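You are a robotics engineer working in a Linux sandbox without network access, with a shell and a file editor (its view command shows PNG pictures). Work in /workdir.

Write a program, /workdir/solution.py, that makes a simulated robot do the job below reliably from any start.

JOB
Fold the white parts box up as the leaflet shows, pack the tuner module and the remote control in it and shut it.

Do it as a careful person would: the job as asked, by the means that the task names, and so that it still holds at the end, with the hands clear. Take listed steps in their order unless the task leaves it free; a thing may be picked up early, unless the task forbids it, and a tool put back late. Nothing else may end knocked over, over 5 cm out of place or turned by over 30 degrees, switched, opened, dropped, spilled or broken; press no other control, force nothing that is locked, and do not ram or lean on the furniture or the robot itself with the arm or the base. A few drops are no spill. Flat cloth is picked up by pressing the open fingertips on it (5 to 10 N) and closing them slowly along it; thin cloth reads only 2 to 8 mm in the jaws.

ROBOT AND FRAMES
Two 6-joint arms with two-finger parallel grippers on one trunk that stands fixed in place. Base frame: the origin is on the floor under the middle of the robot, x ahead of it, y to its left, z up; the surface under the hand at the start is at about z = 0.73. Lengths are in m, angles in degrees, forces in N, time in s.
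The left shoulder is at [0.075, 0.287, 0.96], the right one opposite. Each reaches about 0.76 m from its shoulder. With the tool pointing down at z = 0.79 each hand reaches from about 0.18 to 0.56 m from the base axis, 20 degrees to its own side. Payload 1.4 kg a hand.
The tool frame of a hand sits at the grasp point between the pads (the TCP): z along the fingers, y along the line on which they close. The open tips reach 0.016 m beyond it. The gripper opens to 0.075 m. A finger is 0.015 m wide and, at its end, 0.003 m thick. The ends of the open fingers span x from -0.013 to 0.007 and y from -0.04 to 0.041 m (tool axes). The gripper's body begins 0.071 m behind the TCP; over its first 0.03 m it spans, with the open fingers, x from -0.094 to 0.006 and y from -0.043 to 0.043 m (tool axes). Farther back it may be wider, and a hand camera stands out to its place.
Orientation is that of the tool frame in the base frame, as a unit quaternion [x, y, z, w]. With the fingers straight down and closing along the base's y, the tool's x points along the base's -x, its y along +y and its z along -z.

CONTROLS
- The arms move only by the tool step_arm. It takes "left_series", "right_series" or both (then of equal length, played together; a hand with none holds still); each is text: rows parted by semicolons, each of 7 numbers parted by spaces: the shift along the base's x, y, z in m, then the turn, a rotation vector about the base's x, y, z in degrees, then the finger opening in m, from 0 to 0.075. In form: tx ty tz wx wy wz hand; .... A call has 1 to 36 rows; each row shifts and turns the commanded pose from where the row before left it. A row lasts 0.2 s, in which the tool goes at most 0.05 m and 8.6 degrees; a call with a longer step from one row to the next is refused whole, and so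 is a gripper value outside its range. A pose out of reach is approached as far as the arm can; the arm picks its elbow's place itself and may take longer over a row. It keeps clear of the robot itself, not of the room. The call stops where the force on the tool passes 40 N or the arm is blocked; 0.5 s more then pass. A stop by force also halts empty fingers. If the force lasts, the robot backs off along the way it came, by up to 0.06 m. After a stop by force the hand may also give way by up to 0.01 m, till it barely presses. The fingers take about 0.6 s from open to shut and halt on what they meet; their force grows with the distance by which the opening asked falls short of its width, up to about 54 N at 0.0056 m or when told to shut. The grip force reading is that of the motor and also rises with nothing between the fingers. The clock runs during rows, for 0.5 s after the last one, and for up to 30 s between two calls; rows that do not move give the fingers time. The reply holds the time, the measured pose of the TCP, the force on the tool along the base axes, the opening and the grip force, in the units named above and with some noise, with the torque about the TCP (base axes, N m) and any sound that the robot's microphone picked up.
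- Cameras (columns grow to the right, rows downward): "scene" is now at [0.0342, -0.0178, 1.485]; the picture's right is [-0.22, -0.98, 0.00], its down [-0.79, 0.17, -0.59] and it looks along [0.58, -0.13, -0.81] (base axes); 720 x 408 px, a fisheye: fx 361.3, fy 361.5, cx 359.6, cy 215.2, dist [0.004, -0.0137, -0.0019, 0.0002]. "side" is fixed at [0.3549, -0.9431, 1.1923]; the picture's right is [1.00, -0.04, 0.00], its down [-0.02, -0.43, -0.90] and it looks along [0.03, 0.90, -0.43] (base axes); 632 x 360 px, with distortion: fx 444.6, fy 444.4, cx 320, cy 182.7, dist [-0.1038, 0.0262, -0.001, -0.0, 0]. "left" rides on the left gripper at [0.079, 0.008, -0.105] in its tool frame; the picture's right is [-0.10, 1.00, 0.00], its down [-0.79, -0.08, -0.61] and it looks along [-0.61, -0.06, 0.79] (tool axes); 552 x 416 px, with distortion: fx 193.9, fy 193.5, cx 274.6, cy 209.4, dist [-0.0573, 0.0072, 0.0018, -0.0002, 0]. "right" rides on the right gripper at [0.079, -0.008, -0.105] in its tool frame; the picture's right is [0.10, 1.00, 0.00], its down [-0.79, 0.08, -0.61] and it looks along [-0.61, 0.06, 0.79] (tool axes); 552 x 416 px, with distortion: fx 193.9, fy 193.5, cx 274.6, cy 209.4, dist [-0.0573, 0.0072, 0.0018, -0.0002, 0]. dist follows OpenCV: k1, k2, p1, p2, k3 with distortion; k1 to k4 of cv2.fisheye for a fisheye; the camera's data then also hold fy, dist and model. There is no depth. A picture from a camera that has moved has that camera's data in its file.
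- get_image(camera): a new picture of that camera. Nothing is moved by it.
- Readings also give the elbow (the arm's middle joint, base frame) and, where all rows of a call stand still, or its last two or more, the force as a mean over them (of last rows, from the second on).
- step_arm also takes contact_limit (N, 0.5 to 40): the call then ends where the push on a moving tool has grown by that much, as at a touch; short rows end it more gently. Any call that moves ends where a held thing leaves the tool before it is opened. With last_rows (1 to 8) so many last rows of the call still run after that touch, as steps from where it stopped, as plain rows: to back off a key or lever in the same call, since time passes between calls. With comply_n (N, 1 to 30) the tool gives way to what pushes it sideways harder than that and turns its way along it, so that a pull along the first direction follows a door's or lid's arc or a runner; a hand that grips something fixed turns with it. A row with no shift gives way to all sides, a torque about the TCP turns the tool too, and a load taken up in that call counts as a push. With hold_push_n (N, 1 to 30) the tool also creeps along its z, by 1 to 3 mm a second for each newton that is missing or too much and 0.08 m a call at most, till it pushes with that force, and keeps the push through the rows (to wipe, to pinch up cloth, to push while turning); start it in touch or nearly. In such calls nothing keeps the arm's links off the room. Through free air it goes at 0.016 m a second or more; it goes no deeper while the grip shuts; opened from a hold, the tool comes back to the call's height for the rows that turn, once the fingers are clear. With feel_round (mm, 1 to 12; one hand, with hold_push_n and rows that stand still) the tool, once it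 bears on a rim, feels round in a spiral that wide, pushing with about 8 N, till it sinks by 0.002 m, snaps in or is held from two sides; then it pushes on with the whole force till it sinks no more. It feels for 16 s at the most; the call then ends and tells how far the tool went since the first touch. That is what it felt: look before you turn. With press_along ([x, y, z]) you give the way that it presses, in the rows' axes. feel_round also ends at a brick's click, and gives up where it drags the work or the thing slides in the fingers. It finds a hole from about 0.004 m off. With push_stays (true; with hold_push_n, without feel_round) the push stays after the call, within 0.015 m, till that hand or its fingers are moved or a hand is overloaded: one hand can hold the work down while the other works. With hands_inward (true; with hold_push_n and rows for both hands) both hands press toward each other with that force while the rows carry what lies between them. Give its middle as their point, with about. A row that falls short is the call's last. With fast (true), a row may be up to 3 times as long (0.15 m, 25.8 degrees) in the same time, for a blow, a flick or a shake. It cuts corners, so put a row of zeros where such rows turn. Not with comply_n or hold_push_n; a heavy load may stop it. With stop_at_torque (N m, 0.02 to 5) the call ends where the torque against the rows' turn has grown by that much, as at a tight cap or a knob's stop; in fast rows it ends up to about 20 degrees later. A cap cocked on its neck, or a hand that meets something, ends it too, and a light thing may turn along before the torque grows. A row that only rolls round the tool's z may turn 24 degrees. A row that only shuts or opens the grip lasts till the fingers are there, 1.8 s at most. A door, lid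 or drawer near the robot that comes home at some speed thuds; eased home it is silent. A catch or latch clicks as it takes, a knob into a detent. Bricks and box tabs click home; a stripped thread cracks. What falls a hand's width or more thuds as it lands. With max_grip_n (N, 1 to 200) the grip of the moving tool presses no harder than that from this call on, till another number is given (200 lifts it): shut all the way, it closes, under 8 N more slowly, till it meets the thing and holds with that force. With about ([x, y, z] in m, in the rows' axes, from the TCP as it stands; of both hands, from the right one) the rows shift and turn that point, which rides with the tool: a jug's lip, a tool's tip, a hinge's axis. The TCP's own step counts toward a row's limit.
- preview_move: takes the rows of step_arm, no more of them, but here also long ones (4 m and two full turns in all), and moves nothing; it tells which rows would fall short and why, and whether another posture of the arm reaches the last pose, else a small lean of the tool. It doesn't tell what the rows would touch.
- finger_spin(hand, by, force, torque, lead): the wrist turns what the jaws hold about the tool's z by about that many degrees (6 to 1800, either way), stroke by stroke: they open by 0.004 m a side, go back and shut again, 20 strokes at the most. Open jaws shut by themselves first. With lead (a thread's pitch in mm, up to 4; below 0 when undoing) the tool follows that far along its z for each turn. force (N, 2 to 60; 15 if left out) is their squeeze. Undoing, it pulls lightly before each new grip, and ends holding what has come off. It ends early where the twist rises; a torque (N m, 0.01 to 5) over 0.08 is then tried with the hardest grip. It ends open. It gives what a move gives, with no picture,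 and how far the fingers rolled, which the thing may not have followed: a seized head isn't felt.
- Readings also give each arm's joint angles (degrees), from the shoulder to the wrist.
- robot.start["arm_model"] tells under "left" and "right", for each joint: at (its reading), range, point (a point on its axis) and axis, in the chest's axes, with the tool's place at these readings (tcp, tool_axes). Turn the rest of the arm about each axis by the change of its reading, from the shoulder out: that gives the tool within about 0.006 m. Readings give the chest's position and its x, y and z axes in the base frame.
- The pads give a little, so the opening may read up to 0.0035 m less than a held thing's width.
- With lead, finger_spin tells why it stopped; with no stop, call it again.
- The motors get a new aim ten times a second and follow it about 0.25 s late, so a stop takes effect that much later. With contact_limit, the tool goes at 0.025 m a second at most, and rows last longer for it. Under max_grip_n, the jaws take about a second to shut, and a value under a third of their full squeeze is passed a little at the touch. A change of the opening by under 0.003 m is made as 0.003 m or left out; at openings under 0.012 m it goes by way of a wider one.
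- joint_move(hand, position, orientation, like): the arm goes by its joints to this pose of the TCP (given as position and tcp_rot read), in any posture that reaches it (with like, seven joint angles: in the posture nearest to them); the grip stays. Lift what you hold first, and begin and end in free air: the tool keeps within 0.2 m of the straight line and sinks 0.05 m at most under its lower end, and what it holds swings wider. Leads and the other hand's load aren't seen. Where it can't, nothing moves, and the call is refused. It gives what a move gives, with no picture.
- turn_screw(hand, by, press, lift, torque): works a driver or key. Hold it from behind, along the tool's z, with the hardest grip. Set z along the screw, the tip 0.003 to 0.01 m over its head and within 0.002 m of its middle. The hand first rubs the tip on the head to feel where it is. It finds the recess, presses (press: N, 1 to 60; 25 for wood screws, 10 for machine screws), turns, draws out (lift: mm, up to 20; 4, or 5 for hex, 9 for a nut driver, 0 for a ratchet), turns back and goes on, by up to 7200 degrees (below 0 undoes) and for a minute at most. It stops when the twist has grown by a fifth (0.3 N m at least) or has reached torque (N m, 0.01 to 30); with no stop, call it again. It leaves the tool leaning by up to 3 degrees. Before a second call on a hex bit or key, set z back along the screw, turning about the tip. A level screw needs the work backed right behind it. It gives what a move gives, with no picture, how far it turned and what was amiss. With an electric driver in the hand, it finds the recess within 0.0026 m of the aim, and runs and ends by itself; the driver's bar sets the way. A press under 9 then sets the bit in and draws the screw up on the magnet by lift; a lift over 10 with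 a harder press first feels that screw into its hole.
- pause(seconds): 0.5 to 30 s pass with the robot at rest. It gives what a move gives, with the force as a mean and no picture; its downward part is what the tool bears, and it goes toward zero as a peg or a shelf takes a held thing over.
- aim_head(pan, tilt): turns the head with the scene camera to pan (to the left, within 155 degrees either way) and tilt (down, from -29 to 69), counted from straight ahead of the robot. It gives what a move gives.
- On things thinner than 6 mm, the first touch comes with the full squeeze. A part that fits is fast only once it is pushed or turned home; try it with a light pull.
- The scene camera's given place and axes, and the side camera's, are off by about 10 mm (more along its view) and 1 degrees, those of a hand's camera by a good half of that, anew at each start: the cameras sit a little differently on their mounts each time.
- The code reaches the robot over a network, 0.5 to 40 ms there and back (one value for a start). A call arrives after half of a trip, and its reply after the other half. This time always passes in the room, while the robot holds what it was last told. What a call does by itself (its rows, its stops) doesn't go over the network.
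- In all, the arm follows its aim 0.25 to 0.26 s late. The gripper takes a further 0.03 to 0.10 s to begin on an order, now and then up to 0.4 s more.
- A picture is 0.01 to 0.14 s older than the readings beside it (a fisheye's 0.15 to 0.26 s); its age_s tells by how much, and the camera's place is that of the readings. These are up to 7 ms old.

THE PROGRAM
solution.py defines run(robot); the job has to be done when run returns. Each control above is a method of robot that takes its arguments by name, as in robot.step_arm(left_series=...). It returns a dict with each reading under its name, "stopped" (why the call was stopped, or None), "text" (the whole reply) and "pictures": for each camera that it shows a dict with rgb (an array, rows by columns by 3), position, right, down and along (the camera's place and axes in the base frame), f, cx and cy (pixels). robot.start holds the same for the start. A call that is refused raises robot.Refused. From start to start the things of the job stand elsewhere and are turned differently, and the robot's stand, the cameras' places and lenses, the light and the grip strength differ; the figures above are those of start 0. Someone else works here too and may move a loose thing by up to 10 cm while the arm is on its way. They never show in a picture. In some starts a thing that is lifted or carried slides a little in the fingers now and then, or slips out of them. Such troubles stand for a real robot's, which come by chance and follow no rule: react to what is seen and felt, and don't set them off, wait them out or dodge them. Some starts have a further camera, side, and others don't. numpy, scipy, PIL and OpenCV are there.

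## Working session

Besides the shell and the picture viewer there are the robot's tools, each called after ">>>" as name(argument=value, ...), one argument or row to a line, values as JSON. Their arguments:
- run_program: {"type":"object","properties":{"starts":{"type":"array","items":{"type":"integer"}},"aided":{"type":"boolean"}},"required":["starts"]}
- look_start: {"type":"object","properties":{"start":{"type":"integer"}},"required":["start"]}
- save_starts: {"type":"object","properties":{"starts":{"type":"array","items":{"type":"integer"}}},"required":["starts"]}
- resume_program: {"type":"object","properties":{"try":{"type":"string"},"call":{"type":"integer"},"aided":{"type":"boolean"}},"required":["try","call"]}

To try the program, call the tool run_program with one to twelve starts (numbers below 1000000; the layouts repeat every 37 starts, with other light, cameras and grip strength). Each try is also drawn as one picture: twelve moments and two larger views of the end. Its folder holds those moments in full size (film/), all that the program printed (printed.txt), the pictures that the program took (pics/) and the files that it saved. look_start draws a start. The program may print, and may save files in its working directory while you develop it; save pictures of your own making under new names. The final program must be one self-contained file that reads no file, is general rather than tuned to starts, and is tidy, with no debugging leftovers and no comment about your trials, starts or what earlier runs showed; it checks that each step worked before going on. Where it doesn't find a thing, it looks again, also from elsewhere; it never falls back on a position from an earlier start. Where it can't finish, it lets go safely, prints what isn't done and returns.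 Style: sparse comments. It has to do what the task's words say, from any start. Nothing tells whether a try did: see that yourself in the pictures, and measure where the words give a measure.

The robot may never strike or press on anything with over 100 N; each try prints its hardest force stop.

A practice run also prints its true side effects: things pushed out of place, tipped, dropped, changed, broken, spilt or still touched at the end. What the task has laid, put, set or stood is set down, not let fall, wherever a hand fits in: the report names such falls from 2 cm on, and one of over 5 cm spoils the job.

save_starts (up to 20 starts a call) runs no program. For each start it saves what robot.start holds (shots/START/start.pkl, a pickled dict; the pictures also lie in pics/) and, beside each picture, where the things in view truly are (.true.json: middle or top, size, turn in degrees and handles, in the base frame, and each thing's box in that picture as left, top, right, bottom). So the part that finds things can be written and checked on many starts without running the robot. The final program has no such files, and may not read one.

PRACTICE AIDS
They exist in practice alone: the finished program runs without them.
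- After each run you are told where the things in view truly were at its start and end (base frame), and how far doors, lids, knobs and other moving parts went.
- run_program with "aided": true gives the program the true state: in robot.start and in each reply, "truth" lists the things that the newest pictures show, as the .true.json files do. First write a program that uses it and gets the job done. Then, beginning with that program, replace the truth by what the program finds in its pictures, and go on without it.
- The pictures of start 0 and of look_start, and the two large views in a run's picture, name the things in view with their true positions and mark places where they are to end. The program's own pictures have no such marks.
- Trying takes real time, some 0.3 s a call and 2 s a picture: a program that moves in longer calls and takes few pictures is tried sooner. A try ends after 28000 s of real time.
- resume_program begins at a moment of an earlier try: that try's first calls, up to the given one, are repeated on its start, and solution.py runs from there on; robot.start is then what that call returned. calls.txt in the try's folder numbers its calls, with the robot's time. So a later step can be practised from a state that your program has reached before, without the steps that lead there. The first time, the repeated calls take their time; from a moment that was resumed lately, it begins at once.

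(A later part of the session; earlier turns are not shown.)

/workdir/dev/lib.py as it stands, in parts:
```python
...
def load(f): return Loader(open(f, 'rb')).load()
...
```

View /workdir/runs/061_start41/film.png

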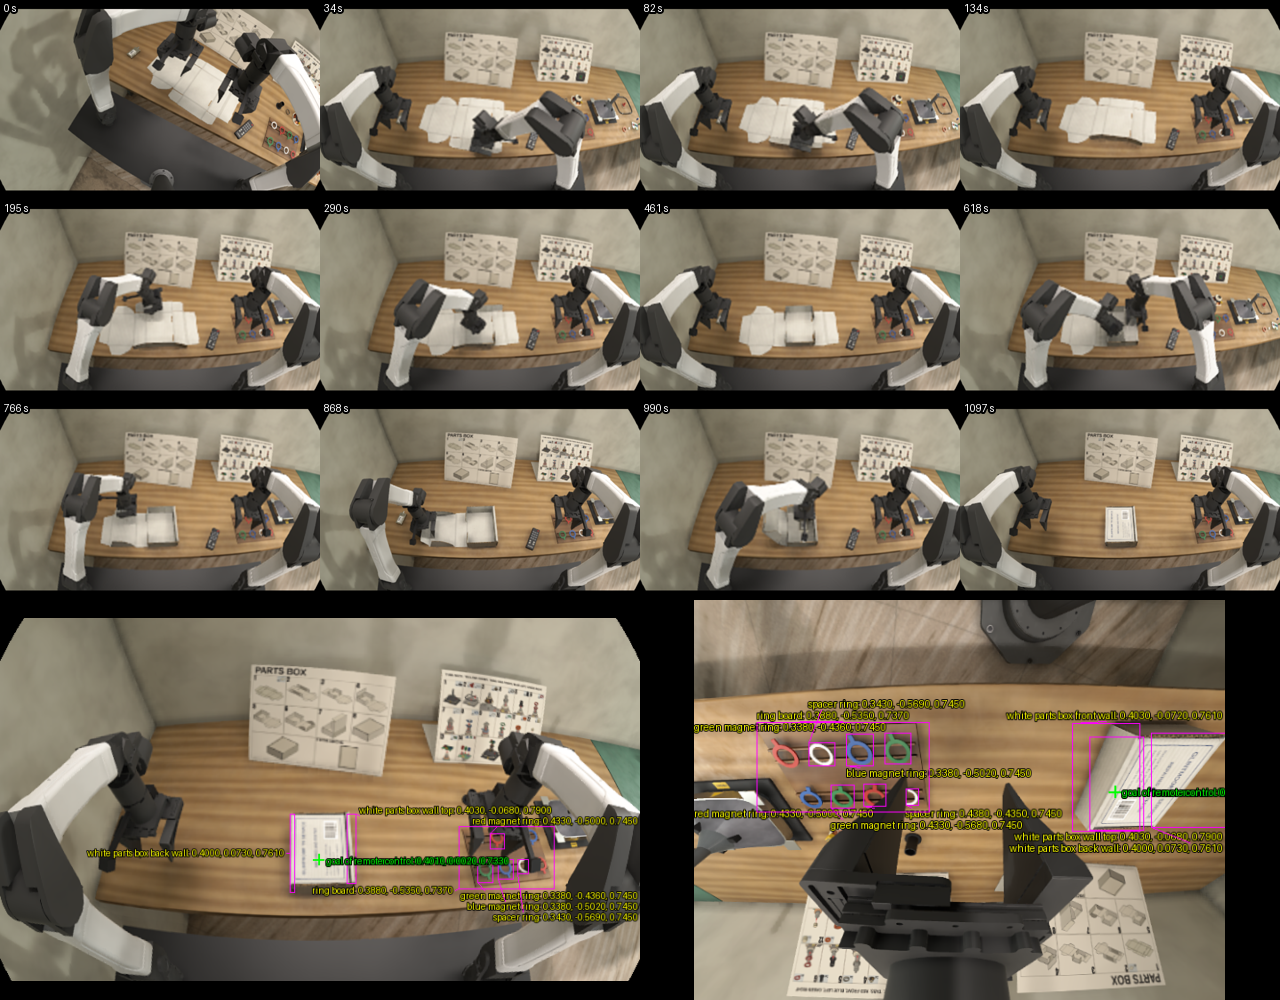

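```bash
cd /workdir && for d in runs/061_*; do echo $d; grep -E "== crease the .* side|pressed" $d/log.txt | head -4| cut -c1-200; done; grep -E "pressed.*side" runs/0[345]*/log.txt runs/0[2345]*/printed.txt 2>/dev/null | cut -c1-190 | tail -40
```

```text
runs/061_start37
46 == crease the right side (left, 0, -90, 5, 0) (right, -55 50 3, -90, 10, -45) 1.00 at 456 -12 152 |
55 pressed | l tip 55 -1 21 err -1 -1 -6 F -3 -0 -14 g 0.0 | Rside 160 RBear -74 RFear -74
117 == crease the left side (left, 45, 90, 5, -25) (right, 55 0 3, -130, 10, 45) 0.89 at 400 3 180 |
127 pressed | l tip -56 -50 18 err 0 -5 -9 F 4 0 -15 g 0.0 | LBear -28 Lside 146 LFear -26
runs/061_start41
64 == crease the left side (left, 0, 90, 5, 0) (right, 50 -160 3, -50, 10, -90) 1.00 at 427 12 353 |
73 pressed | l tip -58 -0 24 err -1 -0 -3 F 4 0 -17 g 0.0 | LBear -33 LFear -33 Lside 150
135 == crease the right side (left, 45, 45, -10, 0) (right, -50 -100 3, -90, 10, -90) 0.80 at 396 13 362 |
145 pressed | l tip 61 50 19 err 4 5 -8 F -5 1 -12 g 0.0 | RBear -18 RFear -17 Rside 144
runs/061_start55
45 == crease the right side (right, 45, -45, 5, 0) (left, -55 -50 3, 50, 10, 90) 1.00 at 442 98 196 |
54 pressed | r tip 53 44 17 err -4 -1 -10 F -2 0 -15 g 0.0 | RFear -74 RBear -74 Rside 160
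106 == crease the left side (left, 45, -45, -10, -25) (right, -0 100 3, -90, 10, -45) 1.00 at 410 23 181 |
116 pressed | l tip -68 -52 18 err -11 -7 -9 F 6 -1 -11 g 0.0 | Lside 143 LBear -15 LFear -14
runs/061_start71
73 == crease the right side (right, 0, -45, 5, 0) (left, -50 100 3, 130, 10, 90) 1.00 at 308 -1 332 |
83 pressed | r tip 55 -5 21 err -2 -5 -6 F -4 0 -17 g 0.0 | RFear -32 Rside 150 RBear -32
144 == crease the left side (left, 0, 90, -10, 0) (right, 50 -160 3, -90, 10, -90) 1.00 at 389 7 359 |
154 pressed | l tip -63 0 21 err -6 0 -6 F 5 1 -17 g 0.0 | LBear -24 Lside 147 LFear -24
runs/039_start7/log.txt:43 pressed | r tip 54 1 23 err -3 1 -4 F -4 0 -16 g 0.0 | RFear -31 Rside 149 RBear -32
runs/039_start7/log.txt:97 pressed | l tip -57 -52 20 err 0 -7 -7 F 4 1 -16 g 0.0 | LFear -28 Lside 147 LBear -28
```

```bash
cd /workdir && cut -c1-190 runs/061_start41/log.txt | grep -v "pinch from"
```

```text
   4 VISION scene True 0.87 -5.6 -3.5 0.2 {}
   7 VISION right True 0.81 -12.3 2.5 2.2 {}
7 table ((245.0), (670.0)) |
   7 SEEN tuner  scene True 0.76 at 446 454 err 12 -3 10 z 0 tilt 0
   7 SEEN remote scene True 0.70 at 334 -264 err 2 -2 -2 z 0 tilt 0
7 == bend up the left side (right, 45, 1, 25) 1.13 at 424 13 355 |
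64 == crease the left side (left, 0, 90, 5, 0) (right, 50 -160 3, -50, 10, -90) 1.00 at 427 12 353 |
73 pressed | l tip -58 -0 24 err -1 -0 -3 F 4 0 -17 g 0.0 | LBear -33 LFear -33 Lside 150
74 up | l tip -117 1 90 err -0 1 -0 F -1 -0 4 g 0.0 | LBear -14 LFear -14 Lside 88
78 SHIFT 425 14 353 -> 398 5 361 left (left side, 0, -1, 0, 1) 0.6 |
84 shifted | l tip -95 1 36 err 2 1 0 F -1 -0 0 g 2.4 | | box moved -24 -7 9 tilt 0
87 == bend up the right side (left, 45, 1, 25) 0.83 at 400 8 361 |
135 == crease the right side (left, 45, 45, -10, 0) (right, -50 -100 3, -90, 10, -90) 0.80 at 396 13 362 |
145 pressed | l tip 61 50 19 err 4 5 -8 F -5 1 -12 g 0.0 | RBear -18 RFear -17 Rside 144
146 up | l tip 120 45 92 err 0 -0 1 F -0 1 2 g 0.0 | RBear -5 RFear -5 Rside 85
   148 VISION left True 0.82 -7.2 5.0 0.3 {'RFear': '-11/-5'}
150 == fold in the left front ear (right, 1, 15, 3, 20) (left, 0 50 3, 50, 10, 0) 1.00 at 395 11 361 |
   154 VISION left True 0.72 -7.2 4.6 0.4 {'RFear': '-11/-5'}
159 cracked | r tip -60 -85 20 err -1 1 -1 F 0 2 -1 g 44.9 | LFear 67 Lside 84
161 top | r tip -78 -39 20 err -1 -7 -4 F -0 2 -3 g 27.1 | LFear 151
163 up | r tip -31 -94 83 err -0 -0 -2 F -1 -1 3 g 57.0 | LFear 90 Lside 81
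167 == fold in the left back ear (left, -1, 41, 3, 0) (right, 0 -50 3, -50, 10, -45) 1.00 at 395 11 361 |
176 cracked | l tip -59 83 22 err -0 -3 1 F 0 -1 -1 g 45.0 | LBear 69 Lside 86 | box moved 3 1 0 tilt 0
178 top | l tip -87 31 22 err 2 3 -2 F -0 -1 -1 g 15.2 | LBear 164 Lside 83
180 up | l tip -31 93 84 err 0 -1 -1 F -1 1 2 g 57.3 | LBear 98 Lside 80
183 nudged | l tip -94 29 43 err 3 -1 1 F 3 1 2 g 40.6 | LBear 93 Lside 92
184 left | l tip -112 30 86 err -0 0 1 F 0 -0 -0 g 40.3 | Lside 89
186 == fold in the right front ear (right, 1, 15, 3, 0) (left, 0 100 3, 90, 10, -45) 1.00 at 395 12 361 |
   190 VISION left True 0.82 -8.7 4.7 0.4 {'LBear': '99/93'}
   194 VISION right True 0.78 -8.5 4.8 0.5 {'LBear': '99/93'}
195 cracked | r tip 56 -82 20 err -3 4 -1 F -1 1 1 g 44.9 | RFear 74 Rside 80
197 top | r tip 75 -36 23 err -2 -4 -1 F 0 2 -2 g 27.4 | RFear 145 Rside 83
199 up | r tip 31 -93 84 err 0 1 -1 F -0 1 -0 g 57.5 | RFear 85 Rside 81
   201 VISION right True 0.66 -6.9 3.9 0.4 {'LBear': '99/93'}
203 == fold in the right back ear (left, -1, 41, 3, 0) (right, 0 -50 3, -90, 10, 45) 1.00 at 396 11 361 |
212 cracked | l tip 56 83 19 err -3 -3 -2 F -0 -1 0 g 45.0 | RBear 70 Rside 83
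214 top | l tip 87 30 23 err -2 2 -1 F 0 -1 -2 g 13.2 | RBear 166
216 up | l tip 31 94 82 err 0 0 -3 F 0 -1 -1 g 57.5 | RBear 98 Rside 80
   219 >> ['left hand out of reach, approached as far as the arm can: row 9 (row 9: the arm would meet the other arm; short by 0.004 m and 1.0 degrees)'] 
Trying again to fold in the right back ear: a move was cut short: out of reach.
   230 VISION scene True 0.77 -6.9 4.7 0.5 {'RBear': '105/84', 'Rside': '79/86'}
230 == bend the top of the front wall (right, 0, -1, 25) 1.12 at 396 12 361 | RBear 84 Rside 86
   234 VISION right True 0.73 -7.0 4.7 0.5 {'RBear': '105/84'}
   237 VISION right True 0.62 -6.7 4.9 0.5 {'RBear': '105/84'}
   245 VISION right True 0.74 -5.7 4.6 0.6 {'RBear': '104/84'}
   248 VISION right True 0.64 -5.7 4.7 0.5 {'RBear': '104/84'}
   256 VISION right True 0.73 -6.3 5.8 0.7 {'RBear': '104/84'}
   259 VISION right True 0.63 -6.2 5.9 0.6 {'RBear': '103/84'}
   266 VISION right True 0.72 -5.8 6.6 0.9 {'RBear': '103/84'}
   269 VISION right True 0.64 -5.7 6.7 0.8 {'RBear': '103/84'}
   275 VISION right True 0.73 -5.3 6.4 1.0 {'RBear': '102/84'}
   278 VISION right True 0.64 -5.4 6.5 0.8 {'RBear': '102/84'}
   284 VISION right True 0.75 -5.4 6.9 1.0 {'RBear': '102/84'}
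   287 VISION right True 0.64 -5.3 7.0 0.9 {'RBear': '102/84'}
   293 VISION right True 0.73 -4.7 6.2 1.0 {'RBear': '101/84'}
   296 VISION right True 0.64 -4.7 6.2 0.9 {'RBear': '101/84'}
   302 VISION right True 0.74 -4.4 5.9 1.0 {'RBear': '101/84'}
302 == roll the front wall over the ears (right, 0, -1, 0) (left, 0 35 3, 90, 25, -45) 0.95 at 400 4 362 |
   306 VISION left True 0.75 -6.2 5.6 1.0 {'RBear': '101/84'}
   310 VISION right True 0.68 -9.4 3.9 1.5 {'RBear': '101/84'}
311 entry | r tip -1 -206 6 err -1 -0 0 F -0 2 -1 g 0.0 |
314 rolled | r tip 0 -49 31 err 0 4 10 F 0 2 -5 g 18.9 | front 89 top 96 inner 64 RFear 90 Rside 90
316 rocked | r tip 1 -64 31 err 1 6 13 F 1 -0 -8 g 16.5 | top 85 inner 80
317 rocked | r tip 1 -65 29 err 1 5 11 F 0 -0 -7 g 13.3 | top 74 inner 98 Rside 88
318 rocked | r tip 1 -67 27 err 1 3 10 F 0 -0 -7 g 9.1 | top 72 inner 109
319 rocked | r tip 1 -67 27 err 1 3 9 F 0 0 -7 g 9.0 | top 78 inner 102
   320 >> ['heard: click, click'] 
320 rocked | r tip 2 -67 26 err 2 3 8 F 0 0 -7 g 9.0 | top 81 inner 100
322 open | r tip -1 -71 86 err -1 -1 -2 F 1 -0 3 g 30.0 |
324 == bend up the left wing (left, 0, -1, 0) 0.91 at 395 2 362 |
   327 VISION left True 0.78 -7.5 5.9 0.8 {'RBear': '101/84'}
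   330 VISION left True 0.69 -7.3 5.7 0.8 {'RBear': '101/84'}
   336 VISION left True 0.74 -7.7 5.3 -0.3 {'RBear': '101/84'}
   339 VISION left True 0.69 -7.8 5.0 -0.3 {'RBear': '101/84'}
   345 VISION left True 0.74 -7.4 5.7 0.8 {'RBear': '100/84'}
   348 VISION left True 0.69 -7.4 5.6 0.8 {'RBear': '100/84'}
   354 VISION left True 0.77 -6.1 7.2 -0.2 {'RBear': '100/84'}
354 == crease the left wing (left, 0, -90, 5, 0) (right, -0 100 3, -90, 25, -45) 0.96 at 396 4 362 |
   358 VISION right True 0.70 -6.3 7.3 -0.2 {'RBear': '100/84'}
   362 VISION left True 0.85 -5.7 6.7 -0.3 {'RBear': '100/84'}
364 pressed | l tip -55 214 10 err -1 1 -2 F 1 0 -2 g 0.0 | Lwing 167
365 up | l tip -110 213 84 err 0 -0 2 F 0 0 0 g 0.0 | Lwing 100
   367 VISION left True 0.82 -5.5 6.5 -0.3 {'RBear': '100/84'}
369 == bend up the right wing (left, 0, 1, 0) 1.20 at 396 4 362 |
   373 VISION left True 0.73 -5.7 5.7 -0.2 {'RBear': '99/84'}
   376 VISION left True 0.75 -5.8 5.7 -0.2 {'RBear': '99/84'}
   382 VISION left True 0.72 -4.6 7.6 -0.1 {'RBear': '99/84'}
   385 VISION left True 0.75 -4.9 7.4 -0.1 {'RBear': '99/84'}
   391 VISION left True 0.70 -4.4 8.2 0.3 {'RBear': '99/84'}
   394 VISION left True 0.74 -4.5 8.1 0.3 {'RBear': '99/84'}
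   400 VISION left True 0.69 -4.5 8.8 0.4 {'RBear': '99/84'}
   403 VISION left True 0.74 -4.5 8.4 0.5 {'RBear': '99/84'}
   409 VISION left True 0.74 -4.9 8.3 0.4 {'RBear': '99/84'}
409 == crease the right wing (left, 0, 90, 5, 0) (right, -60 150 3, -130, 10, -90) 1.00 at 396 5 362 |
   413 VISION right True 0.77 -4.8 7.1 0.5 {'RBear': '98/84'}
   417 VISION left True 0.81 -4.7 7.1 0.4 {'RBear': '98/84'}
419 pressed | l tip 53 214 7 err -2 1 -5 F -1 -1 -4 g 0.0 | Rwing 171
420 up | l tip 108 212 78 err -2 -1 -5 F -0 1 4 g 0.0 | Rwing 102
   422 VISION left True 0.78 -4.7 7.1 0.4 {'RBear': '98/84'}
424 == bend up the flap (left, 40, 1, 0) 1.20 at 396 4 362 |
   428 VISION left True 0.72 -4.6 6.8 0.3 {'RBear': '99/84'}
   431 VISION left True 0.67 -4.5 6.7 0.4 {'RBear': '99/84'}
   437 VISION left True 0.72 -4.3 7.8 0.4 {'RBear': '98/84'}
   440 VISION left True 0.66 -4.3 7.8 0.5 {'RBear': '98/84'}
   446 VISION left True 0.72 -4.7 8.1 0.5 {'RBear': '98/84'}
   449 VISION left True 0.65 -5.0 8.0 0.5 {'RBear': '98/84'}
   455 VISION left True 0.72 -3.5 9.5 0.7 {'RBear': '98/84'}
   458 VISION left False 0.58 -3.5 9.5 0.7 {'RBear': '98/84'}
   459 VISION scene True 0.78 -4.1 9.0 0.6 {'RBear': '98/84'}
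   459 VISION left True 0.59 -4.1 9.0 0.6 {'RBear': '98/84'}
   465 VISION left True 0.70 -3.4 9.1 0.7 {'RBear': '98/84'}
465 == lift the lid (left, right wing, 50, 1, 68) (right, -35 -28 3, -130, 25, 45) 0.33 at 398 10 363 |
   469 VISION right False 0.56 -3.4 9.1 0.7 {'RBear': '98/84'}
   470 VISION scene True 0.77 -4.1 7.5 0.6 {'RBear': '98/84'}
   470 VISION right True 0.59 -5.0 7.0 0.4 {'RBear': '97/84'}
   474 VISION left False 0.51 -5.0 7.0 0.4 {'RBear': '97/84'}
   475 VISION scene True 0.75 -4.9 6.9 0.4 {'RBear': '97/84'}
   475 VISION left True 0.50 -3.9 7.9 0.5 {'RBear': '97/84'}
477 bent | l tip 85 127 78 err -2 -2 1 F -0 0 1 g 2.1 | back 8 lid 59
478 upright | l tip 87 95 118 err -0 7 -5 F -1 -4 3 g 2.1 | back 55 lid 14 RBear 87
480 let go | l tip 77 98 167 err -0 0 0 F -1 -0 1 g 30.1 | back 23 lid 27
   482 VISION left True 0.65 -4.6 5.0 0.1 {'RBear': '96/87'}
484 == raise the back wall (left, 0, -1, 0) (right, 0 -10 3, -90, 25, -45) 0.14 at 397 5 362 |
   487 VISION right True 0.64 -2.1 6.8 -0.5 {'RBear': '95/87'}
   491 VISION left False 0.52 -2.1 6.8 -0.5 {'RBear': '95/87'}
   492 VISION scene True 0.79 -4.2 6.4 -0.3 {'RBear': '96/87'}
   492 VISION left True 0.49 -4.5 6.7 0.3 {'RBear': '96/87'}
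493 under | l tip -2 129 20 err -2 -0 -1 F -0 -1 0 g 0.0 |
494 raised | l tip 1 72 59 err 1 -1 3 F 0 -5 -2 g 0.0 | back 86 lid 18 RBear 89
496 away | l tip -0 220 68 err -0 1 -0 F 0 1 1 g 0.0 | back 45 lid 26 flap 42
   498 VISION left True 0.64 -3.7 6.5 0.8 {'RBear': '96/89'}
499 == pack the tuner module (right, 180, 5) 0.79 at 398 6 363 |
499 PACK left (180, 20, 0, 0, 0, 180, (232.91463883468396)) 0.79 |
   503 SEEN tuner  left True 0.88 at 452 458 err 7 -9 0 z 0 tilt 0
   506 SEEN tuner  left True 0.86 at 453 456 err 6 -7 0 z 0 tilt 0
507 touched | l tip 72 448 -1 err -4 1 -4 F 0 -0 -7 g 74.9 |
   510 SEEN tuner  left True 0.83 at 460 454 err -1 -6 4 z 0 tilt 0
512 grasped | l tip 83 445 2 err 0 1 -0 F -0 -0 -0 g 41.7 |
517 put | l tip -4 -13 3 err -4 4 -2 F 1 -0 -6 g 41.6 |
519 packed True -12 -14 11 |
519 == pack the remote control (left, 180, 20) 0.86 at 397 7 362 |
519 PACK right (180, 20, 0, 0, 0, 180, 76) 0.86 |
   522 SEEN remote right True 0.84 at 334 -262 err 0 -0 1 z 0 tilt 0
   525 SEEN remote right True 0.84 at 330 -260 err -5 -1 1 z 0 tilt 0
526 touched | r tip -84 -264 -1 err -6 -0 -3 F 0 -0 -8 g 74.5 |
   529 SEEN remote right True 0.80 at 337 -262 err 2 2 1 z 0 tilt 0
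531 grasped | r tip -70 -266 3 err 1 -1 1 F -0 -0 3 g 41.6 |
536 put | r tip -2 30 6 err -2 -3 0 F 1 1 -7 g 41.5 |
538 packed True -10 34 11 |
538 == shut the lid (left, 0, -1, 0) (right, 0, -1, 0) 1.00 at 397 7 363 |
   545 VISION left True 0.65 -12.2 10.4 -2.2 {}
547 over 57 | l tip 2 26 91 err 2 -4 4 F 0 -1 -5 g 0.0 HOLD -1.6 | back 90 lid 53
548 ready | r tip -1 -96 122 err -1 -1 -1 F -0 -0 -0 g 0.0 HOLD 4.5 |
549 58 55 1 | r tip -0 -89 110 err -0 -2 -2 F -0 2 -4 g 0.0 HOLD 3.4 | lid 57 flap 51
549  | l tip 2 27 88 err 2 -3 1 F 0 -2 -4 g 0.0 HOLD 0.9 |
550 58 85 1 | r tip -0 -75 89 err -0 -3 -3 F 0 3 2 g 0.0 HOLD 4.4 | flap 81
550  | l tip 2 27 88 err 2 -3 1 F -0 -2 -3 g 0.0 HOLD -1.5 |
551 57 110 1 | r tip -2 -53 81 err -2 -0 -3 F -0 4 -1 g 0.0 HOLD 2.2 | back 89 flap 106
551  | l tip 2 28 90 err 2 -2 2 F -0 -2 -2 g 0.0 HOLD 0.3 |
552 58 110 1 | r tip -2 -52 81 err -2 1 -1 F 0 3 -0 g 0.0 HOLD 3.6 | flap 107
552  | l tip 2 28 89 err 2 -2 2 F -0 -3 -5 g 0.0 HOLD 1.4 |
553 64 4 350 59 | l tip 1 26 88 err 1 -1 5 F -0 -5 -9 g 0.0 HOLD 0.2 | back 90 lid 54 flap 109
553  | r tip -1 -52 81 err -1 1 -1 F 0 4 -0 g 0.0 HOLD 8.1 |
554 70 4 500 61 | l tip 1 26 86 err 1 1 8 F -0 -6 -15 g 0.0 HOLD -0.1 |
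554  | r tip -1 -53 80 err -1 0 -2 F 0 4 -0 g 0.0 |
555 76 4 650 80 | l tip 1 23 70 err 1 -0 -3 F -0 -4 -14 g 0.0 HOLD -0.7 | LBear 89 back 87 lid 81
555  | r tip -1 -56 79 err -1 -3 -4 F -0 4 1 g 0.0 |
556 tucked 85 | l tip 1 21 66 err 1 -2 -4 F -1 -2 -4 g 0.0 | lid 88 flap 91
559 shut 92 | r tip 0 -39 57 err 0 0 -0 F 0 1 -2 g 0.0 HOLD 4.2 | lid 94 flap 86
562 both off | r tip -0 -63 130 err -0 0 -1 F 0 -1 4 g 0.0 | inner 98
   567 VISION right False 0.35 -11.2 9.4 -1.2 {'lid': '88/94'}
   568 VISION scene True 0.63 -9.5 6.5 -0.1 {}
The box is folded, packed and shut.
568 END {LBear: 89.9, Lwing: 98.8, LFear: 89.6, Lside: 89.7, back: 88.0, lid: 94.2, front: 89.6, top: 81.4, inner: 98.0, flap: 85.4, Rwing: 100.9, RBear: 89.9, RFear: 89.6, Rside: 89.7} real
```

```bash
cd /workdir && cut -c1-190 runs/061_start71/log.txt | grep -v "pinch from" | awk '/VISION/{k=$NF; if(k==last && $4=="True") next; last=k} {print}'
```

```text
   4 VISION scene True 0.86 -5.9 1.2 -0.4 {}
7 table ((190.0), (560.0)) |
   7 SEEN tuner  scene True 0.77 at 273 372 err 14 -2 -4 z 0 tilt 0
   7 SEEN remote scene True 0.64 at 358 -334 err -10 -7 -4 z 0 tilt 0
7 == bend up the right side (right, 0, -1, 0) 1.20 at 308 6 333 |
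73 == crease the right side (right, 0, -45, 5, 0) (left, -50 100 3, 130, 10, 90) 1.00 at 308 -1 332 |
83 pressed | r tip 55 -5 21 err -2 -5 -6 F -4 0 -17 g 0.0 | RFear -32 Rside 150 RBear -32
84 up | r tip 118 -2 87 err 1 -2 -3 F 1 -1 2 g 0.0 | RFear -14 Rside 88 RBear -14
88 SHIFT 308 3 331 -> 398 5 361 left (right side, 0, 1, 20, 1) 0.6 |
93 shifted | l tip 96 1 35 err -3 1 0 F 0 0 -0 g 2.4 | Rside 86 | box moved 81 4 29 tilt 0
96 == bend up the left side (left, 0, -1, 25) 0.83 at 394 2 360 |
144 == crease the left side (left, 0, 90, -10, 0) (right, 50 -160 3, -90, 10, -90) 1.00 at 389 7 359 |
154 pressed | l tip -63 0 21 err -6 0 -6 F 5 1 -17 g 0.0 | LBear -24 Lside 147 LFear -24
155 up | l tip -121 -0 89 err -1 -0 -1 F 0 -1 4 g 0.0 | LBear -9 Lside 86 LFear -9
159 == fold in the right front ear (right, -1, 41, 3, 0) (left, 0 50 3, 90, 10, -45) 1.00 at 387 9 359 |
168 cracked | r tip 55 -84 19 err -4 3 -2 F -0 2 -1 g 44.9 | RFear 70 Rside 84
170 top | r tip 76 -36 24 err -1 -3 0 F -0 1 -2 g 26.6 | RFear 146 Rside 81
172 up | r tip 30 -94 83 err -1 -1 -2 F 0 1 -1 g 56.9 | RFear 87
176 == fold in the right back ear (left, 1, 15, 12, 0) (right, 0 -50 3, -130, 10, 90) 1.00 at 389 6 359 |
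185 cracked | l tip 55 83 19 err -4 -3 -2 F -0 -1 1 g 45.1 | Rside 75 RBear 73
187 top | l tip 89 30 23 err -3 3 -1 F -0 -1 -2 g 15.8 | Rside 78 RBear 162
189 up | l tip 36 94 83 err 1 0 -2 F -0 -1 -1 g 57.1 | RBear 96
192 nudged | l tip 96 31 36 err -1 1 -6 F -4 -0 0 g 40.3 | Rside 92 RBear 94
193 left | l tip 113 29 84 err 1 -1 -1 F 0 1 1 g 40.1 | Rside 88
195 == fold in the left front ear (right, -1, 41, 3, 0) (left, 0 50 3, 50, 10, 45) 1.00 at 390 5 359 |
204 cracked | r tip -54 -83 23 err 5 3 2 F 0 3 -3 g 44.9 | Lside 84 LFear 74
206 top | r tip -75 -36 22 err 2 -4 -2 F 1 5 -7 g 27.1 | LFear 145
208 up | r tip -31 -94 83 err -0 -0 -2 F -1 -1 2 g 57.4 | Lside 81 LFear 85
212 == fold in the left back ear (left, -1, 41, 3, 0) (right, 0 -50 3, -50, 10, -90) 1.00 at 390 3 360 |
221 cracked | l tip -58 83 23 err 1 -4 2 F 0 -2 -2 g 45.1 | LBear 72 Lside 83
223 top | l tip -87 32 21 err 1 4 -3 F -0 -2 -2 g 15.6 | LBear 163
225 up | l tip -31 94 82 err 0 1 -3 F -1 2 4 g 57.4 | LBear 97 Lside 80
228 nudged | l tip -94 29 42 err 3 -1 0 F 3 0 -0 g 40.8 | LBear 90 Lside 92
229 left | l tip -112 29 86 err 0 -1 1 F -0 1 1 g 40.3 | Lside 87
231 == bend the top of the front wall (right, 0, -1, 25) 1.03 at 390 3 359 |
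   234 VISION right True 0.73 2.0 -14.2 -1.6 {'LBear': '97/90'}
   245 VISION right True 0.74 2.6 -14.0 -1.8 {'LBear': '96/90'}
275 == roll the front wall over the ears (right, 0, -1, 0) (left, 0 50 3, 130, 25, 90) 1.00 at 390 -3 359 |
   279 VISION left True 0.70 0.5 -12.7 -1.8 {}
284 entry | r tip -3 -206 6 err -3 0 -0 F 0 2 -1 g 0.0 |
287 rolled | r tip -0 -50 30 err -0 3 9 F 0 2 -4 g 19.0 | RFear 90 Rside 90 front 89 top 96 inner 64 Lside 90 LFear 90
289 rocked | r tip 2 -65 30 err 2 5 13 F 1 0 -8 g 16.3 | top 86 inner 79
290 rocked | r tip 1 -66 30 err 1 4 13 F 0 0 -8 g 13.4 | top 76 inner 95
291 rocked | r tip 1 -68 29 err 1 2 11 F 0 1 -7 g 9.4 | top 69 inner 109 Lside 88
   292 >> ['heard: click, click'] 
292 rocked | r tip 1 -68 28 err 1 2 10 F 0 1 -7 g 9.1 | top 80 inner 101
294 open | r tip -0 -70 85 err -0 -0 -2 F 1 -1 3 g 30.0 |
296 == bend up the right wing (left, 0, 1, 0) 1.20 at 389 -3 359 |
326 == crease the right wing (left, 0, -90, 5, 0) (right, -60 150 3, -90, 10, 45) 1.00 at 390 -3 359 |
336 pressed | l tip 55 213 9 err 1 0 -3 F -1 -1 -1 g 0.0 | Rwing 169
337 up | l tip 109 215 77 err -2 2 -5 F 0 -0 2 g 0.0 | Rwing 100
341 == bend up the left wing (left, 0, 1, -12) 0.83 at 390 -4 359 |
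372 == crease the left wing (left, -10, -90, 5, 0) (right, -0 100 3, -130, 10, -45) 1.00 at 390 -4 360 |
382 pressed | l tip -54 223 11 err 0 0 -2 F 1 0 -1 g 0.0 | Lwing 167
383 up | l tip -109 223 83 err 1 0 0 F -1 1 4 g 0.0 | Lwing 99
387 == bend up the flap (left, 40, 1, 0) 1.20 at 389 -4 360 |
409 == lift the lid (left, right wing, 50, 1, 58) (right, -35 -28 3, -130, 25, 0) 0.43 at 389 -0 360 |
   417 VISION left False 0.54 1.6 -13.1 -1.2 {}
420 bent | l tip 89 140 78 err 1 -0 2 F -0 -0 1 g 2.2 | lid 48 back 9
421 upright | l tip 89 117 113 err 2 8 -5 F -1 -4 3 g 2.2 | lid 11 back 48
423 let go | l tip 79 121 167 err -1 1 -2 F -1 -1 2 g 30.0 | back 18
   425 VISION left True 0.75 1.9 -13.9 -1.3 {'lid': '22/11'}
427 == raise the back wall (left, 20, -1, 0) (right, 0 -10 3, -130, 25, -45) 0.14 at 390 -2 360 |
   430 VISION right True 0.72 1.7 -14.6 -1.3 {}
435 under | l tip 18 131 15 err -2 1 -3 F -1 -1 1 g 0.0 | lid 20 back 19
436 raised | l tip 20 74 55 err -0 1 -1 F 0 -4 -1 g 0.0 | lid 18 back 85
438 away | l tip 21 220 68 err 1 0 -1 F -0 1 0 g 0.0 | lid 20 back 43
   440 VISION left False 0.47 1.3 -13.0 -1.2 {'lid': '26/20'}
   441 VISION scene True 0.74 0.0 -12.4 -1.2 {}
442 == pack the tuner module (right, 180, 20) 0.75 at 388 -2 360 |
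442 PACK left (180, -10, 0, 0, 0, 180, (226.77766970280754)) -1.12 |
442 FETCH left (180, -10, -35, 0, 0) (330, 140, 25) 0.4 |
   446 SEEN tuner  left True 0.83 at 276 362 err 19 -12 -2 z 0 tilt 0
   449 SEEN tuner  left True 0.82 at 276 362 err 19 -11 -4 z 0 tilt 0
450 touched | l tip -114 365 2 err -1 1 -0 F -0 0 -7 g 74.9 |
   453 SEEN tuner  left True 0.75 at 276 361 err 18 -13 -6 z 0 tilt 0
455 grasped | l tip -114 363 1 err -0 0 -1 F -0 -0 -1 g 41.3 |
457 put | l tip 11 292 1 err 3 -1 -2 F -0 0 -4 g 41.3 |
   459 SEEN tuner  left True 0.89 at 382 299 err 21 -9 -2 z 0 tilt 0
459 PACK left (180, 20, 0, 0, 0, 180, (226.49287815167463)) 0.75 |
   462 SEEN tuner  left True 0.85 at 382 298 err 22 -9 -2 z 0 tilt 0
   465 SEEN tuner  left True 0.68 at 334 250 err 27 -17 0 z 0 tilt 0
466 PACK left (180, 20, 0, 0, 0, 180, (226.49287815167463)) 0.05 |
466 FETCH left (180, -10, 0, 0, 0) (60, 100, 25) 0.4 |
   469 SEEN tuner  left True 0.87 at 328 260 err 18 -10 -2 z 0 tilt 0
   472 SEEN tuner  left True 0.85 at 329 261 err 19 -9 -3 z 0 tilt 0
473 touched | l tip -58 262 -3 err 2 -1 -5 F -1 1 -6 g 74.9 | back 38 | box moved -5 -97 0 tilt 0
   476 SEEN tuner  left True 0.85 at 334 258 err 24 -10 -2 z 0 tilt 0
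478 grasped | l tip -56 260 2 err -1 -0 -1 F -0 0 -0 g 41.5 |
480 put | l tip -6 347 1 err 1 -0 -1 F -1 0 -6 g 41.5 |
   482 SEEN tuner  left True 0.89 at 382 343 err 20 -14 -1 z 0 tilt 0
482 PACK left (180, 20, 0, 0, 0, 180, (226.56887932048903)) 0.75 |
   485 SEEN tuner  left True 0.86 at 386 345 err 24 -13 -1 z 0 tilt 0
   488 SEEN tuner  left True 0.86 at 385 345 err 23 -13 0 z 0 tilt 0
489 touched | l tip -9 346 -0 err -5 -1 -3 F 0 0 -9 g 74.4 |
   492 SEEN tuner  left True 0.82 at 388 343 err 26 -15 2 z 0 tilt 0
494 grasped | l tip -3 346 3 err -1 0 1 F -0 -0 1 g 42.0 |
   497 VISION left False 0.10 5.3 83.5 -1.3 {}
Trying again to pack the tuner module: the box has moved.
500 put | l tip -1 441 1 err -5 -1 -2 F 1 0 -8 g 42.0 |
   514 SEEN tuner  scene True 0.77 at 380 346 err 15 -11 -5 z 0 tilt 0
514 SHIFT 378 -99 359 -> 398 5 361 left (left side, 0, -1, 0, 1) 0.6 |
   518 VISION left False 0.04 151.2 46.4 10.2 {}
   519 VISION scene False 0.21 151.2 46.4 10.2 {}
   519 VISION left False 0.03 151.2 46.4 10.2 {}
Trying again to pack the tuner module: the box is not where it was.
   529 VISION scene False 0.27 -32.8 5.4 -13.8 {}
   532 VISION scene False 0.31 -32.8 5.4 -13.8 {}
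   535 VISION scene False 0.33 -32.8 5.4 -13.8 {}
Stopped, as the box was not found. Not done: pack the tuner module, pack the remote control, shut the lid.
539 END {RFear: 89.6, Rside: 91.3, front: 89.6, top: 79.9, Lwing: 99.1, lid: 17.7, inner: 99.3, back: 39.6, LBear: 89.8, flap: 42.0, Rwing: 99.9, RBear: 96.2, Lside: 88.7, LFear: 89.6} real 
```

```bash
cd /workdir && cut -c1-190 runs/061_start55/log.txt | grep -v "pinch from" | grep -v "VISION.*True" | awk 'NR<16 || /^[3-9][0-9][0-9] |^   [3-9][0-9][0-9] |^[A-Z]/'
```

```text
7 table ((350.0), (720.0)) |
   7 SEEN tuner  scene True 0.72 at 692 461 err 7 7 2 z 0 tilt 0
   7 SEEN remote scene True 0.73 at 602 -290 err -8 -5 2 z 0 tilt 0
7 DRAG 504 70 194 -> 443 95 194 left ((90.0), 10, -45) 1.2 |
15 == bend up the right side (left, 45, -1, 25) 1.15 at 444 96 196 | | box moved -65 25 2 tilt 0
45 == crease the right side (right, 45, -45, 5, 0) (left, -55 -50 3, 50, 10, 90) 1.00 at 442 98 196 |
54 pressed | r tip 53 44 17 err -4 -1 -10 F -2 0 -15 g 0.0 | RFear -74 RBear -74 Rside 160
55 up | r tip 117 45 89 err -0 -0 -2 F 1 -0 3 g 0.0 | RFear -40 RBear -40 Rside 94
59 SHIFT 440 98 196 -> 413 20 179 left (right side, 0, -1, 0, 1) 0.6 |
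64 shifted | l tip 93 -2 35 err 1 -2 -0 F 0 0 1 g 2.4 | Rside 97 | box moved -28 -74 -16 tilt 0
67 == bend up the left side (left, 45, 1, 25) 0.85 at 414 22 180 | Rside 94
106 == crease the left side (left, 45, -45, -10, -25) (right, -0 100 3, -90, 10, -45) 1.00 at 410 23 181 |
116 pressed | l tip -68 -52 18 err -11 -7 -9 F 6 -1 -11 g 0.0 | Lside 143 LBear -15 LFear -14
117 up | l tip -117 -46 83 err 2 -1 -7 F 0 -1 4 g 0.0 | Lside 84 LBear -1 LFear -1
   119 VISION left False 0.43 3.5 2.2 0.3 {'RFear': '-10/-40', 'RBear': '-7/-40', 'LBear': '-11/-1', 'LFear': '-11/-1'}
314 == crease the right wing (right, 0, -45, 5, 0) (left, 0 100 3, 90, 25, 45) 1.00 at 471 42 171 |
   322 VISION right False 0.58 0.6 2.4 0.5 {'RFear': '90/-83', 'RBear': '104/-83'}
325 pressed | r tip 58 214 9 err 4 1 -4 F -1 0 -5 g 0.0 | Rwing 170
326 up | r tip 110 213 83 err 0 0 0 F 1 -0 5 g 0.0 | Rwing 101
   328 VISION right False 0.57 1.5 2.7 0.6 {'RFear': '90/-83', 'RBear': '104/-83'}
331 == bend up the left wing (right, 0, 1, 0) 1.14 at 471 42 172 |
362 == crease the left wing (right, -10, -90, -10, 0) (left, 60 100 3, 90, 10, -45) 1.00 at 473 41 172 |
372 pressed | r tip -53 225 7 err 2 2 -6 F 1 -1 -6 g 0.0 | Lwing 171
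373 up | r tip -112 223 80 err 1 0 -3 F 0 0 3 g 0.0 | Lwing 102
377 == bend up the flap (right, 0, -1, 25) 1.20 at 473 42 172 |
399 SHIFT 474 37 171 -> 413 -5 179 left (right side, 0, -1, 0, 1) 0.6 |
405 shifted | l tip 97 -1 35 err 0 -1 -1 F 0 0 2 g 2.4 | | box moved -60 -41 8 tilt 0
408 == lift the lid (right, right wing, 50, 1, 58) (left, 0 -10 3, 50, 40, 45) 0.46 at 414 -4 179 |
   415 VISION right False 0.55 4.3 2.2 0.0 {'RFear': '90/-83', 'RBear': '102/-83'}
418 bent | r tip 88 141 76 err 1 1 1 F -0 -0 1 g 2.2 | back 8 lid 49
419 upright | r tip 89 116 113 err 2 7 -5 F 0 -4 3 g 2.2 | back 51 lid 9
421 let go | r tip 78 122 167 err -0 1 -1 F -0 -1 5 g 30.1 | back 19 lid 20
   423 VISION right False 0.51 5.5 1.5 0.7 {'RFear': '90/-83', 'RBear': '102/-83', 'back': '12/19', 'lid': '12/20'}
Trying again to lift the lid: the left hand does not reach its aim.
435 == raise the back wall (right, 0, 1, 12) (left, 35 10 3, 90, 25, 90) 0.17 at 453 39 190 | | box moved 40 42 11 tilt 0
444 under | r tip 2 130 15 err 2 -0 -3 F 0 -1 -0 g 0.0 |
445 raised | r tip 1 73 55 err 1 0 -1 F -1 -4 -0 g 0.0 | back 85 LBear 89 lid 18
447 away | r tip 0 220 68 err 0 1 -1 F -0 0 1 g 0.0 | flap 40 back 43 lid 20
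450 SHIFT 455 37 190 -> 413 -5 179 left (right side, 0, -1, 0, 1) 0.6 |
456 shifted | l tip 96 -1 35 err -1 -1 -1 F 0 0 0 g 2.4 | | box moved -39 -41 -11 tilt 0
459 == pack the tuner module (left, 0, 5) 0.71 at 415 -5 179 |
459 PACK left (0, 20, 0, 0, 0, 0, 76) -9 |
459 FETCH left (180, 45, 20, 0, 0) (210, 140, 0) 0.4 |
   462 SEEN tuner  left True 0.63 at 706 466 err 21 12 -3 z 0 tilt 0
   465 SEEN tuner  left True 0.65 at 705 464 err 21 9 2 z 0 tilt 0
466 touched | l tip -304 -483 39 err -21 -10 36 F -2 0 -12 g 74.8 | back 38 | box moved 233 328 29 tilt 0
   469 SEEN tuner  left False 0.01 at 705 464 err 21 9 2 z 0 tilt 0
Trying again to pack the tuner module: the tuner module is not where it was.
   479 VISION scene False 0.07 -223.2 -324.8 -30.0 {'RFear': '90/-82', 'RBear': '101/-83'}
   482 VISION scene False 0.11 -223.2 -324.8 -30.0 {'RFear': '90/-82', 'RBear': '101/-83'}
   485 VISION scene False 0.10 -223.2 -324.8 -30.0 {'RFear': '90/-82', 'RBear': '101/-83'}
Stopped, as the box was not found. Not done: pack the tuner module, pack the remote control, shut the lid.
489 END {inner: 99.3, RFear: -82.0, top: 79.9, Rwing: 100.7, front: 89.6, flap: 40.2, RBear: -82.6, back: 37.6, Lside: 88.7, LBear: 89.3, LFear: 89.6, Rside: 89.4, lid: 20.2, Lwing: 101.5} r
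```

```bash
cd /workdir && cat /tmp/o.py; ls runs/061_start55 | head -30; ls runs/061_start55/pics | tail -12; sed -n '455,470p' runs/061_start55/calls.txt | cut -c1-250
```

```text
import sys; sys.path.insert(0,'/workdir/dev')
from lib import *
ims=[]
for f in sys.argv[1:]:
    P=load('runs/'+f+'.pkl'); cam=P['cam']; cam.develop(); B=P['belief']; h=P['name']; q=P['q'].get(h)
    x0=B.x.copy(); P0=B.P.copy(); ok=B.update(h,cam,q,P['balls'])
    x=B.x
    if not ok: B.x,B.P=x0,P0; x=B.refine(h,cam,q,P['balls'],(),x0.copy(),(8,5,3,2))[1]
    S=B.shape(x); print(f,ok,'%.2f'%B.share,fmt(x[18:21]-P['pose'],1),{short(n):'%.0f/%.0f'%(S.angles[n],v) for n,v in P['angles'].items() if abs(S.angles[n]-v)>3})
    im=overlay(B.camera(h,cam,q,x),S,P['balls'],1.4); ims.append(cv2.copyMakeBorder(im,0,max(0,583-im.shape[0]),0,0,0)[:583,:773] if h!='scene' else cv2.copyMakeBorder(im,0,12,0,0,0)[:583,120:893])
if len(ims)%2: ims.append(ims[0]*0)
cv2.imwrite('view/m.png',np.vstack([np.hstack(ims[i:i+2]) for i in range(0,len(ims),2)]))
calls.txt
film
film.png
log.txt
p_004_scene.pkl
p_006_left.pkl
p_007_right.pkl
p_010_left.pkl
p_015_left.pkl
p_018_left.pkl
p_021_left.pkl
p_027_left.pkl
p_030_left.pkl
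p_036_left.pkl
p_039_left.pkl
p_045_left.pkl
p_048_left.pkl
p_052_right.pkl
p_057_right.pkl
p_062_left.pkl
p_067_left.pkl
p_070_left.pkl
p_073_left.pkl
p_079_left.pkl
p_082_left.pkl
p_088_left.pkl
p_091_left.pkl
p_097_left.pkl
p_100_left.pkl
p_106_left.pkl
512_left.json
512_left.png
515_left.json
515_left.png
519_left.json
519_left.png
529_scene.json
529_scene.png
532_scene.json
532_scene.png
535_scene.json
535_scene.png
455 973.7 s step_arm
456 976.8 s step_arm
457 978.7 s step_arm
458 979.5 s joint_move
459 979.5 s get_image
460 987.0 s step_arm
461 987.8 s joint_move
462 987.8 s get_image
463 988.9 s step_arm
464 989.6 s joint_move
465 989.6 s get_image
466 991.6 s step_arm
467 992.9 s step_arm
468 993.7 s joint_move
469 993.7 s get_image
470 995.7 s step_arm
```

View /workdir/runs/061_start55/film.png

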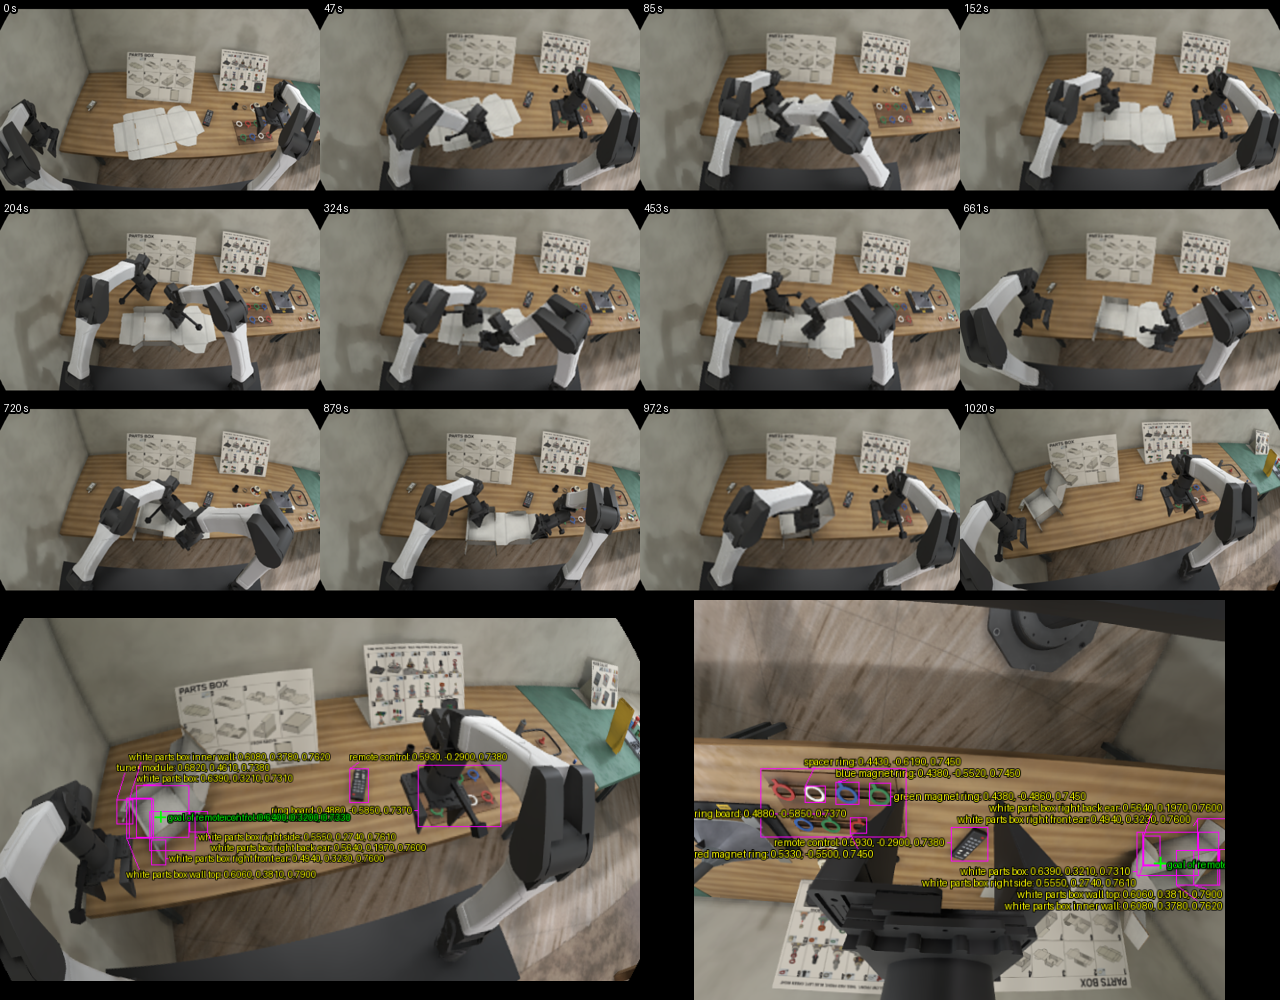

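```bash
cd /workdir && cat > /tmp/m.py <<'E'
import sys; sys.path.insert(0,'/workdir/dev')
from lib import *
import glob
run=sys.argv[1]; ims=[]
for n in sys.argv[2:]:
    f=glob.glob('runs/%s/p_%03d_*.pkl'%(run,int(n)))[0]; P=load(f); im=cv2.resize(P['cam'].rgb[...,::-1],(480,360)).copy()
    cv2.putText(im,f.split('/')[-1][2:-4],(4,16),0,0.5,(0,255,255),1); ims.append(im)
while len(ims)%3 and len(ims)>3: ims.append(ims[0]*0)
cv2.imwrite('view/m.png',np.vstack([np.hstack(ims[i:i+3]) for i in range(0,len(ims),3)]))
E
python /tmp/m.py 061_start55 459 462 465; cp view/m.png view/a.png;  python /tmp/m.py 061_start71 459 462 465 469 472 476; python - <<'E'
import cv2,numpy as np
cv2.imwrite('/workdir/view/m.png',np.vstack([cv2.imread('/workdir/view/a.png'),cv2.imread('/workdir/view/m.png')]))
E
```

```text
(no output)
```

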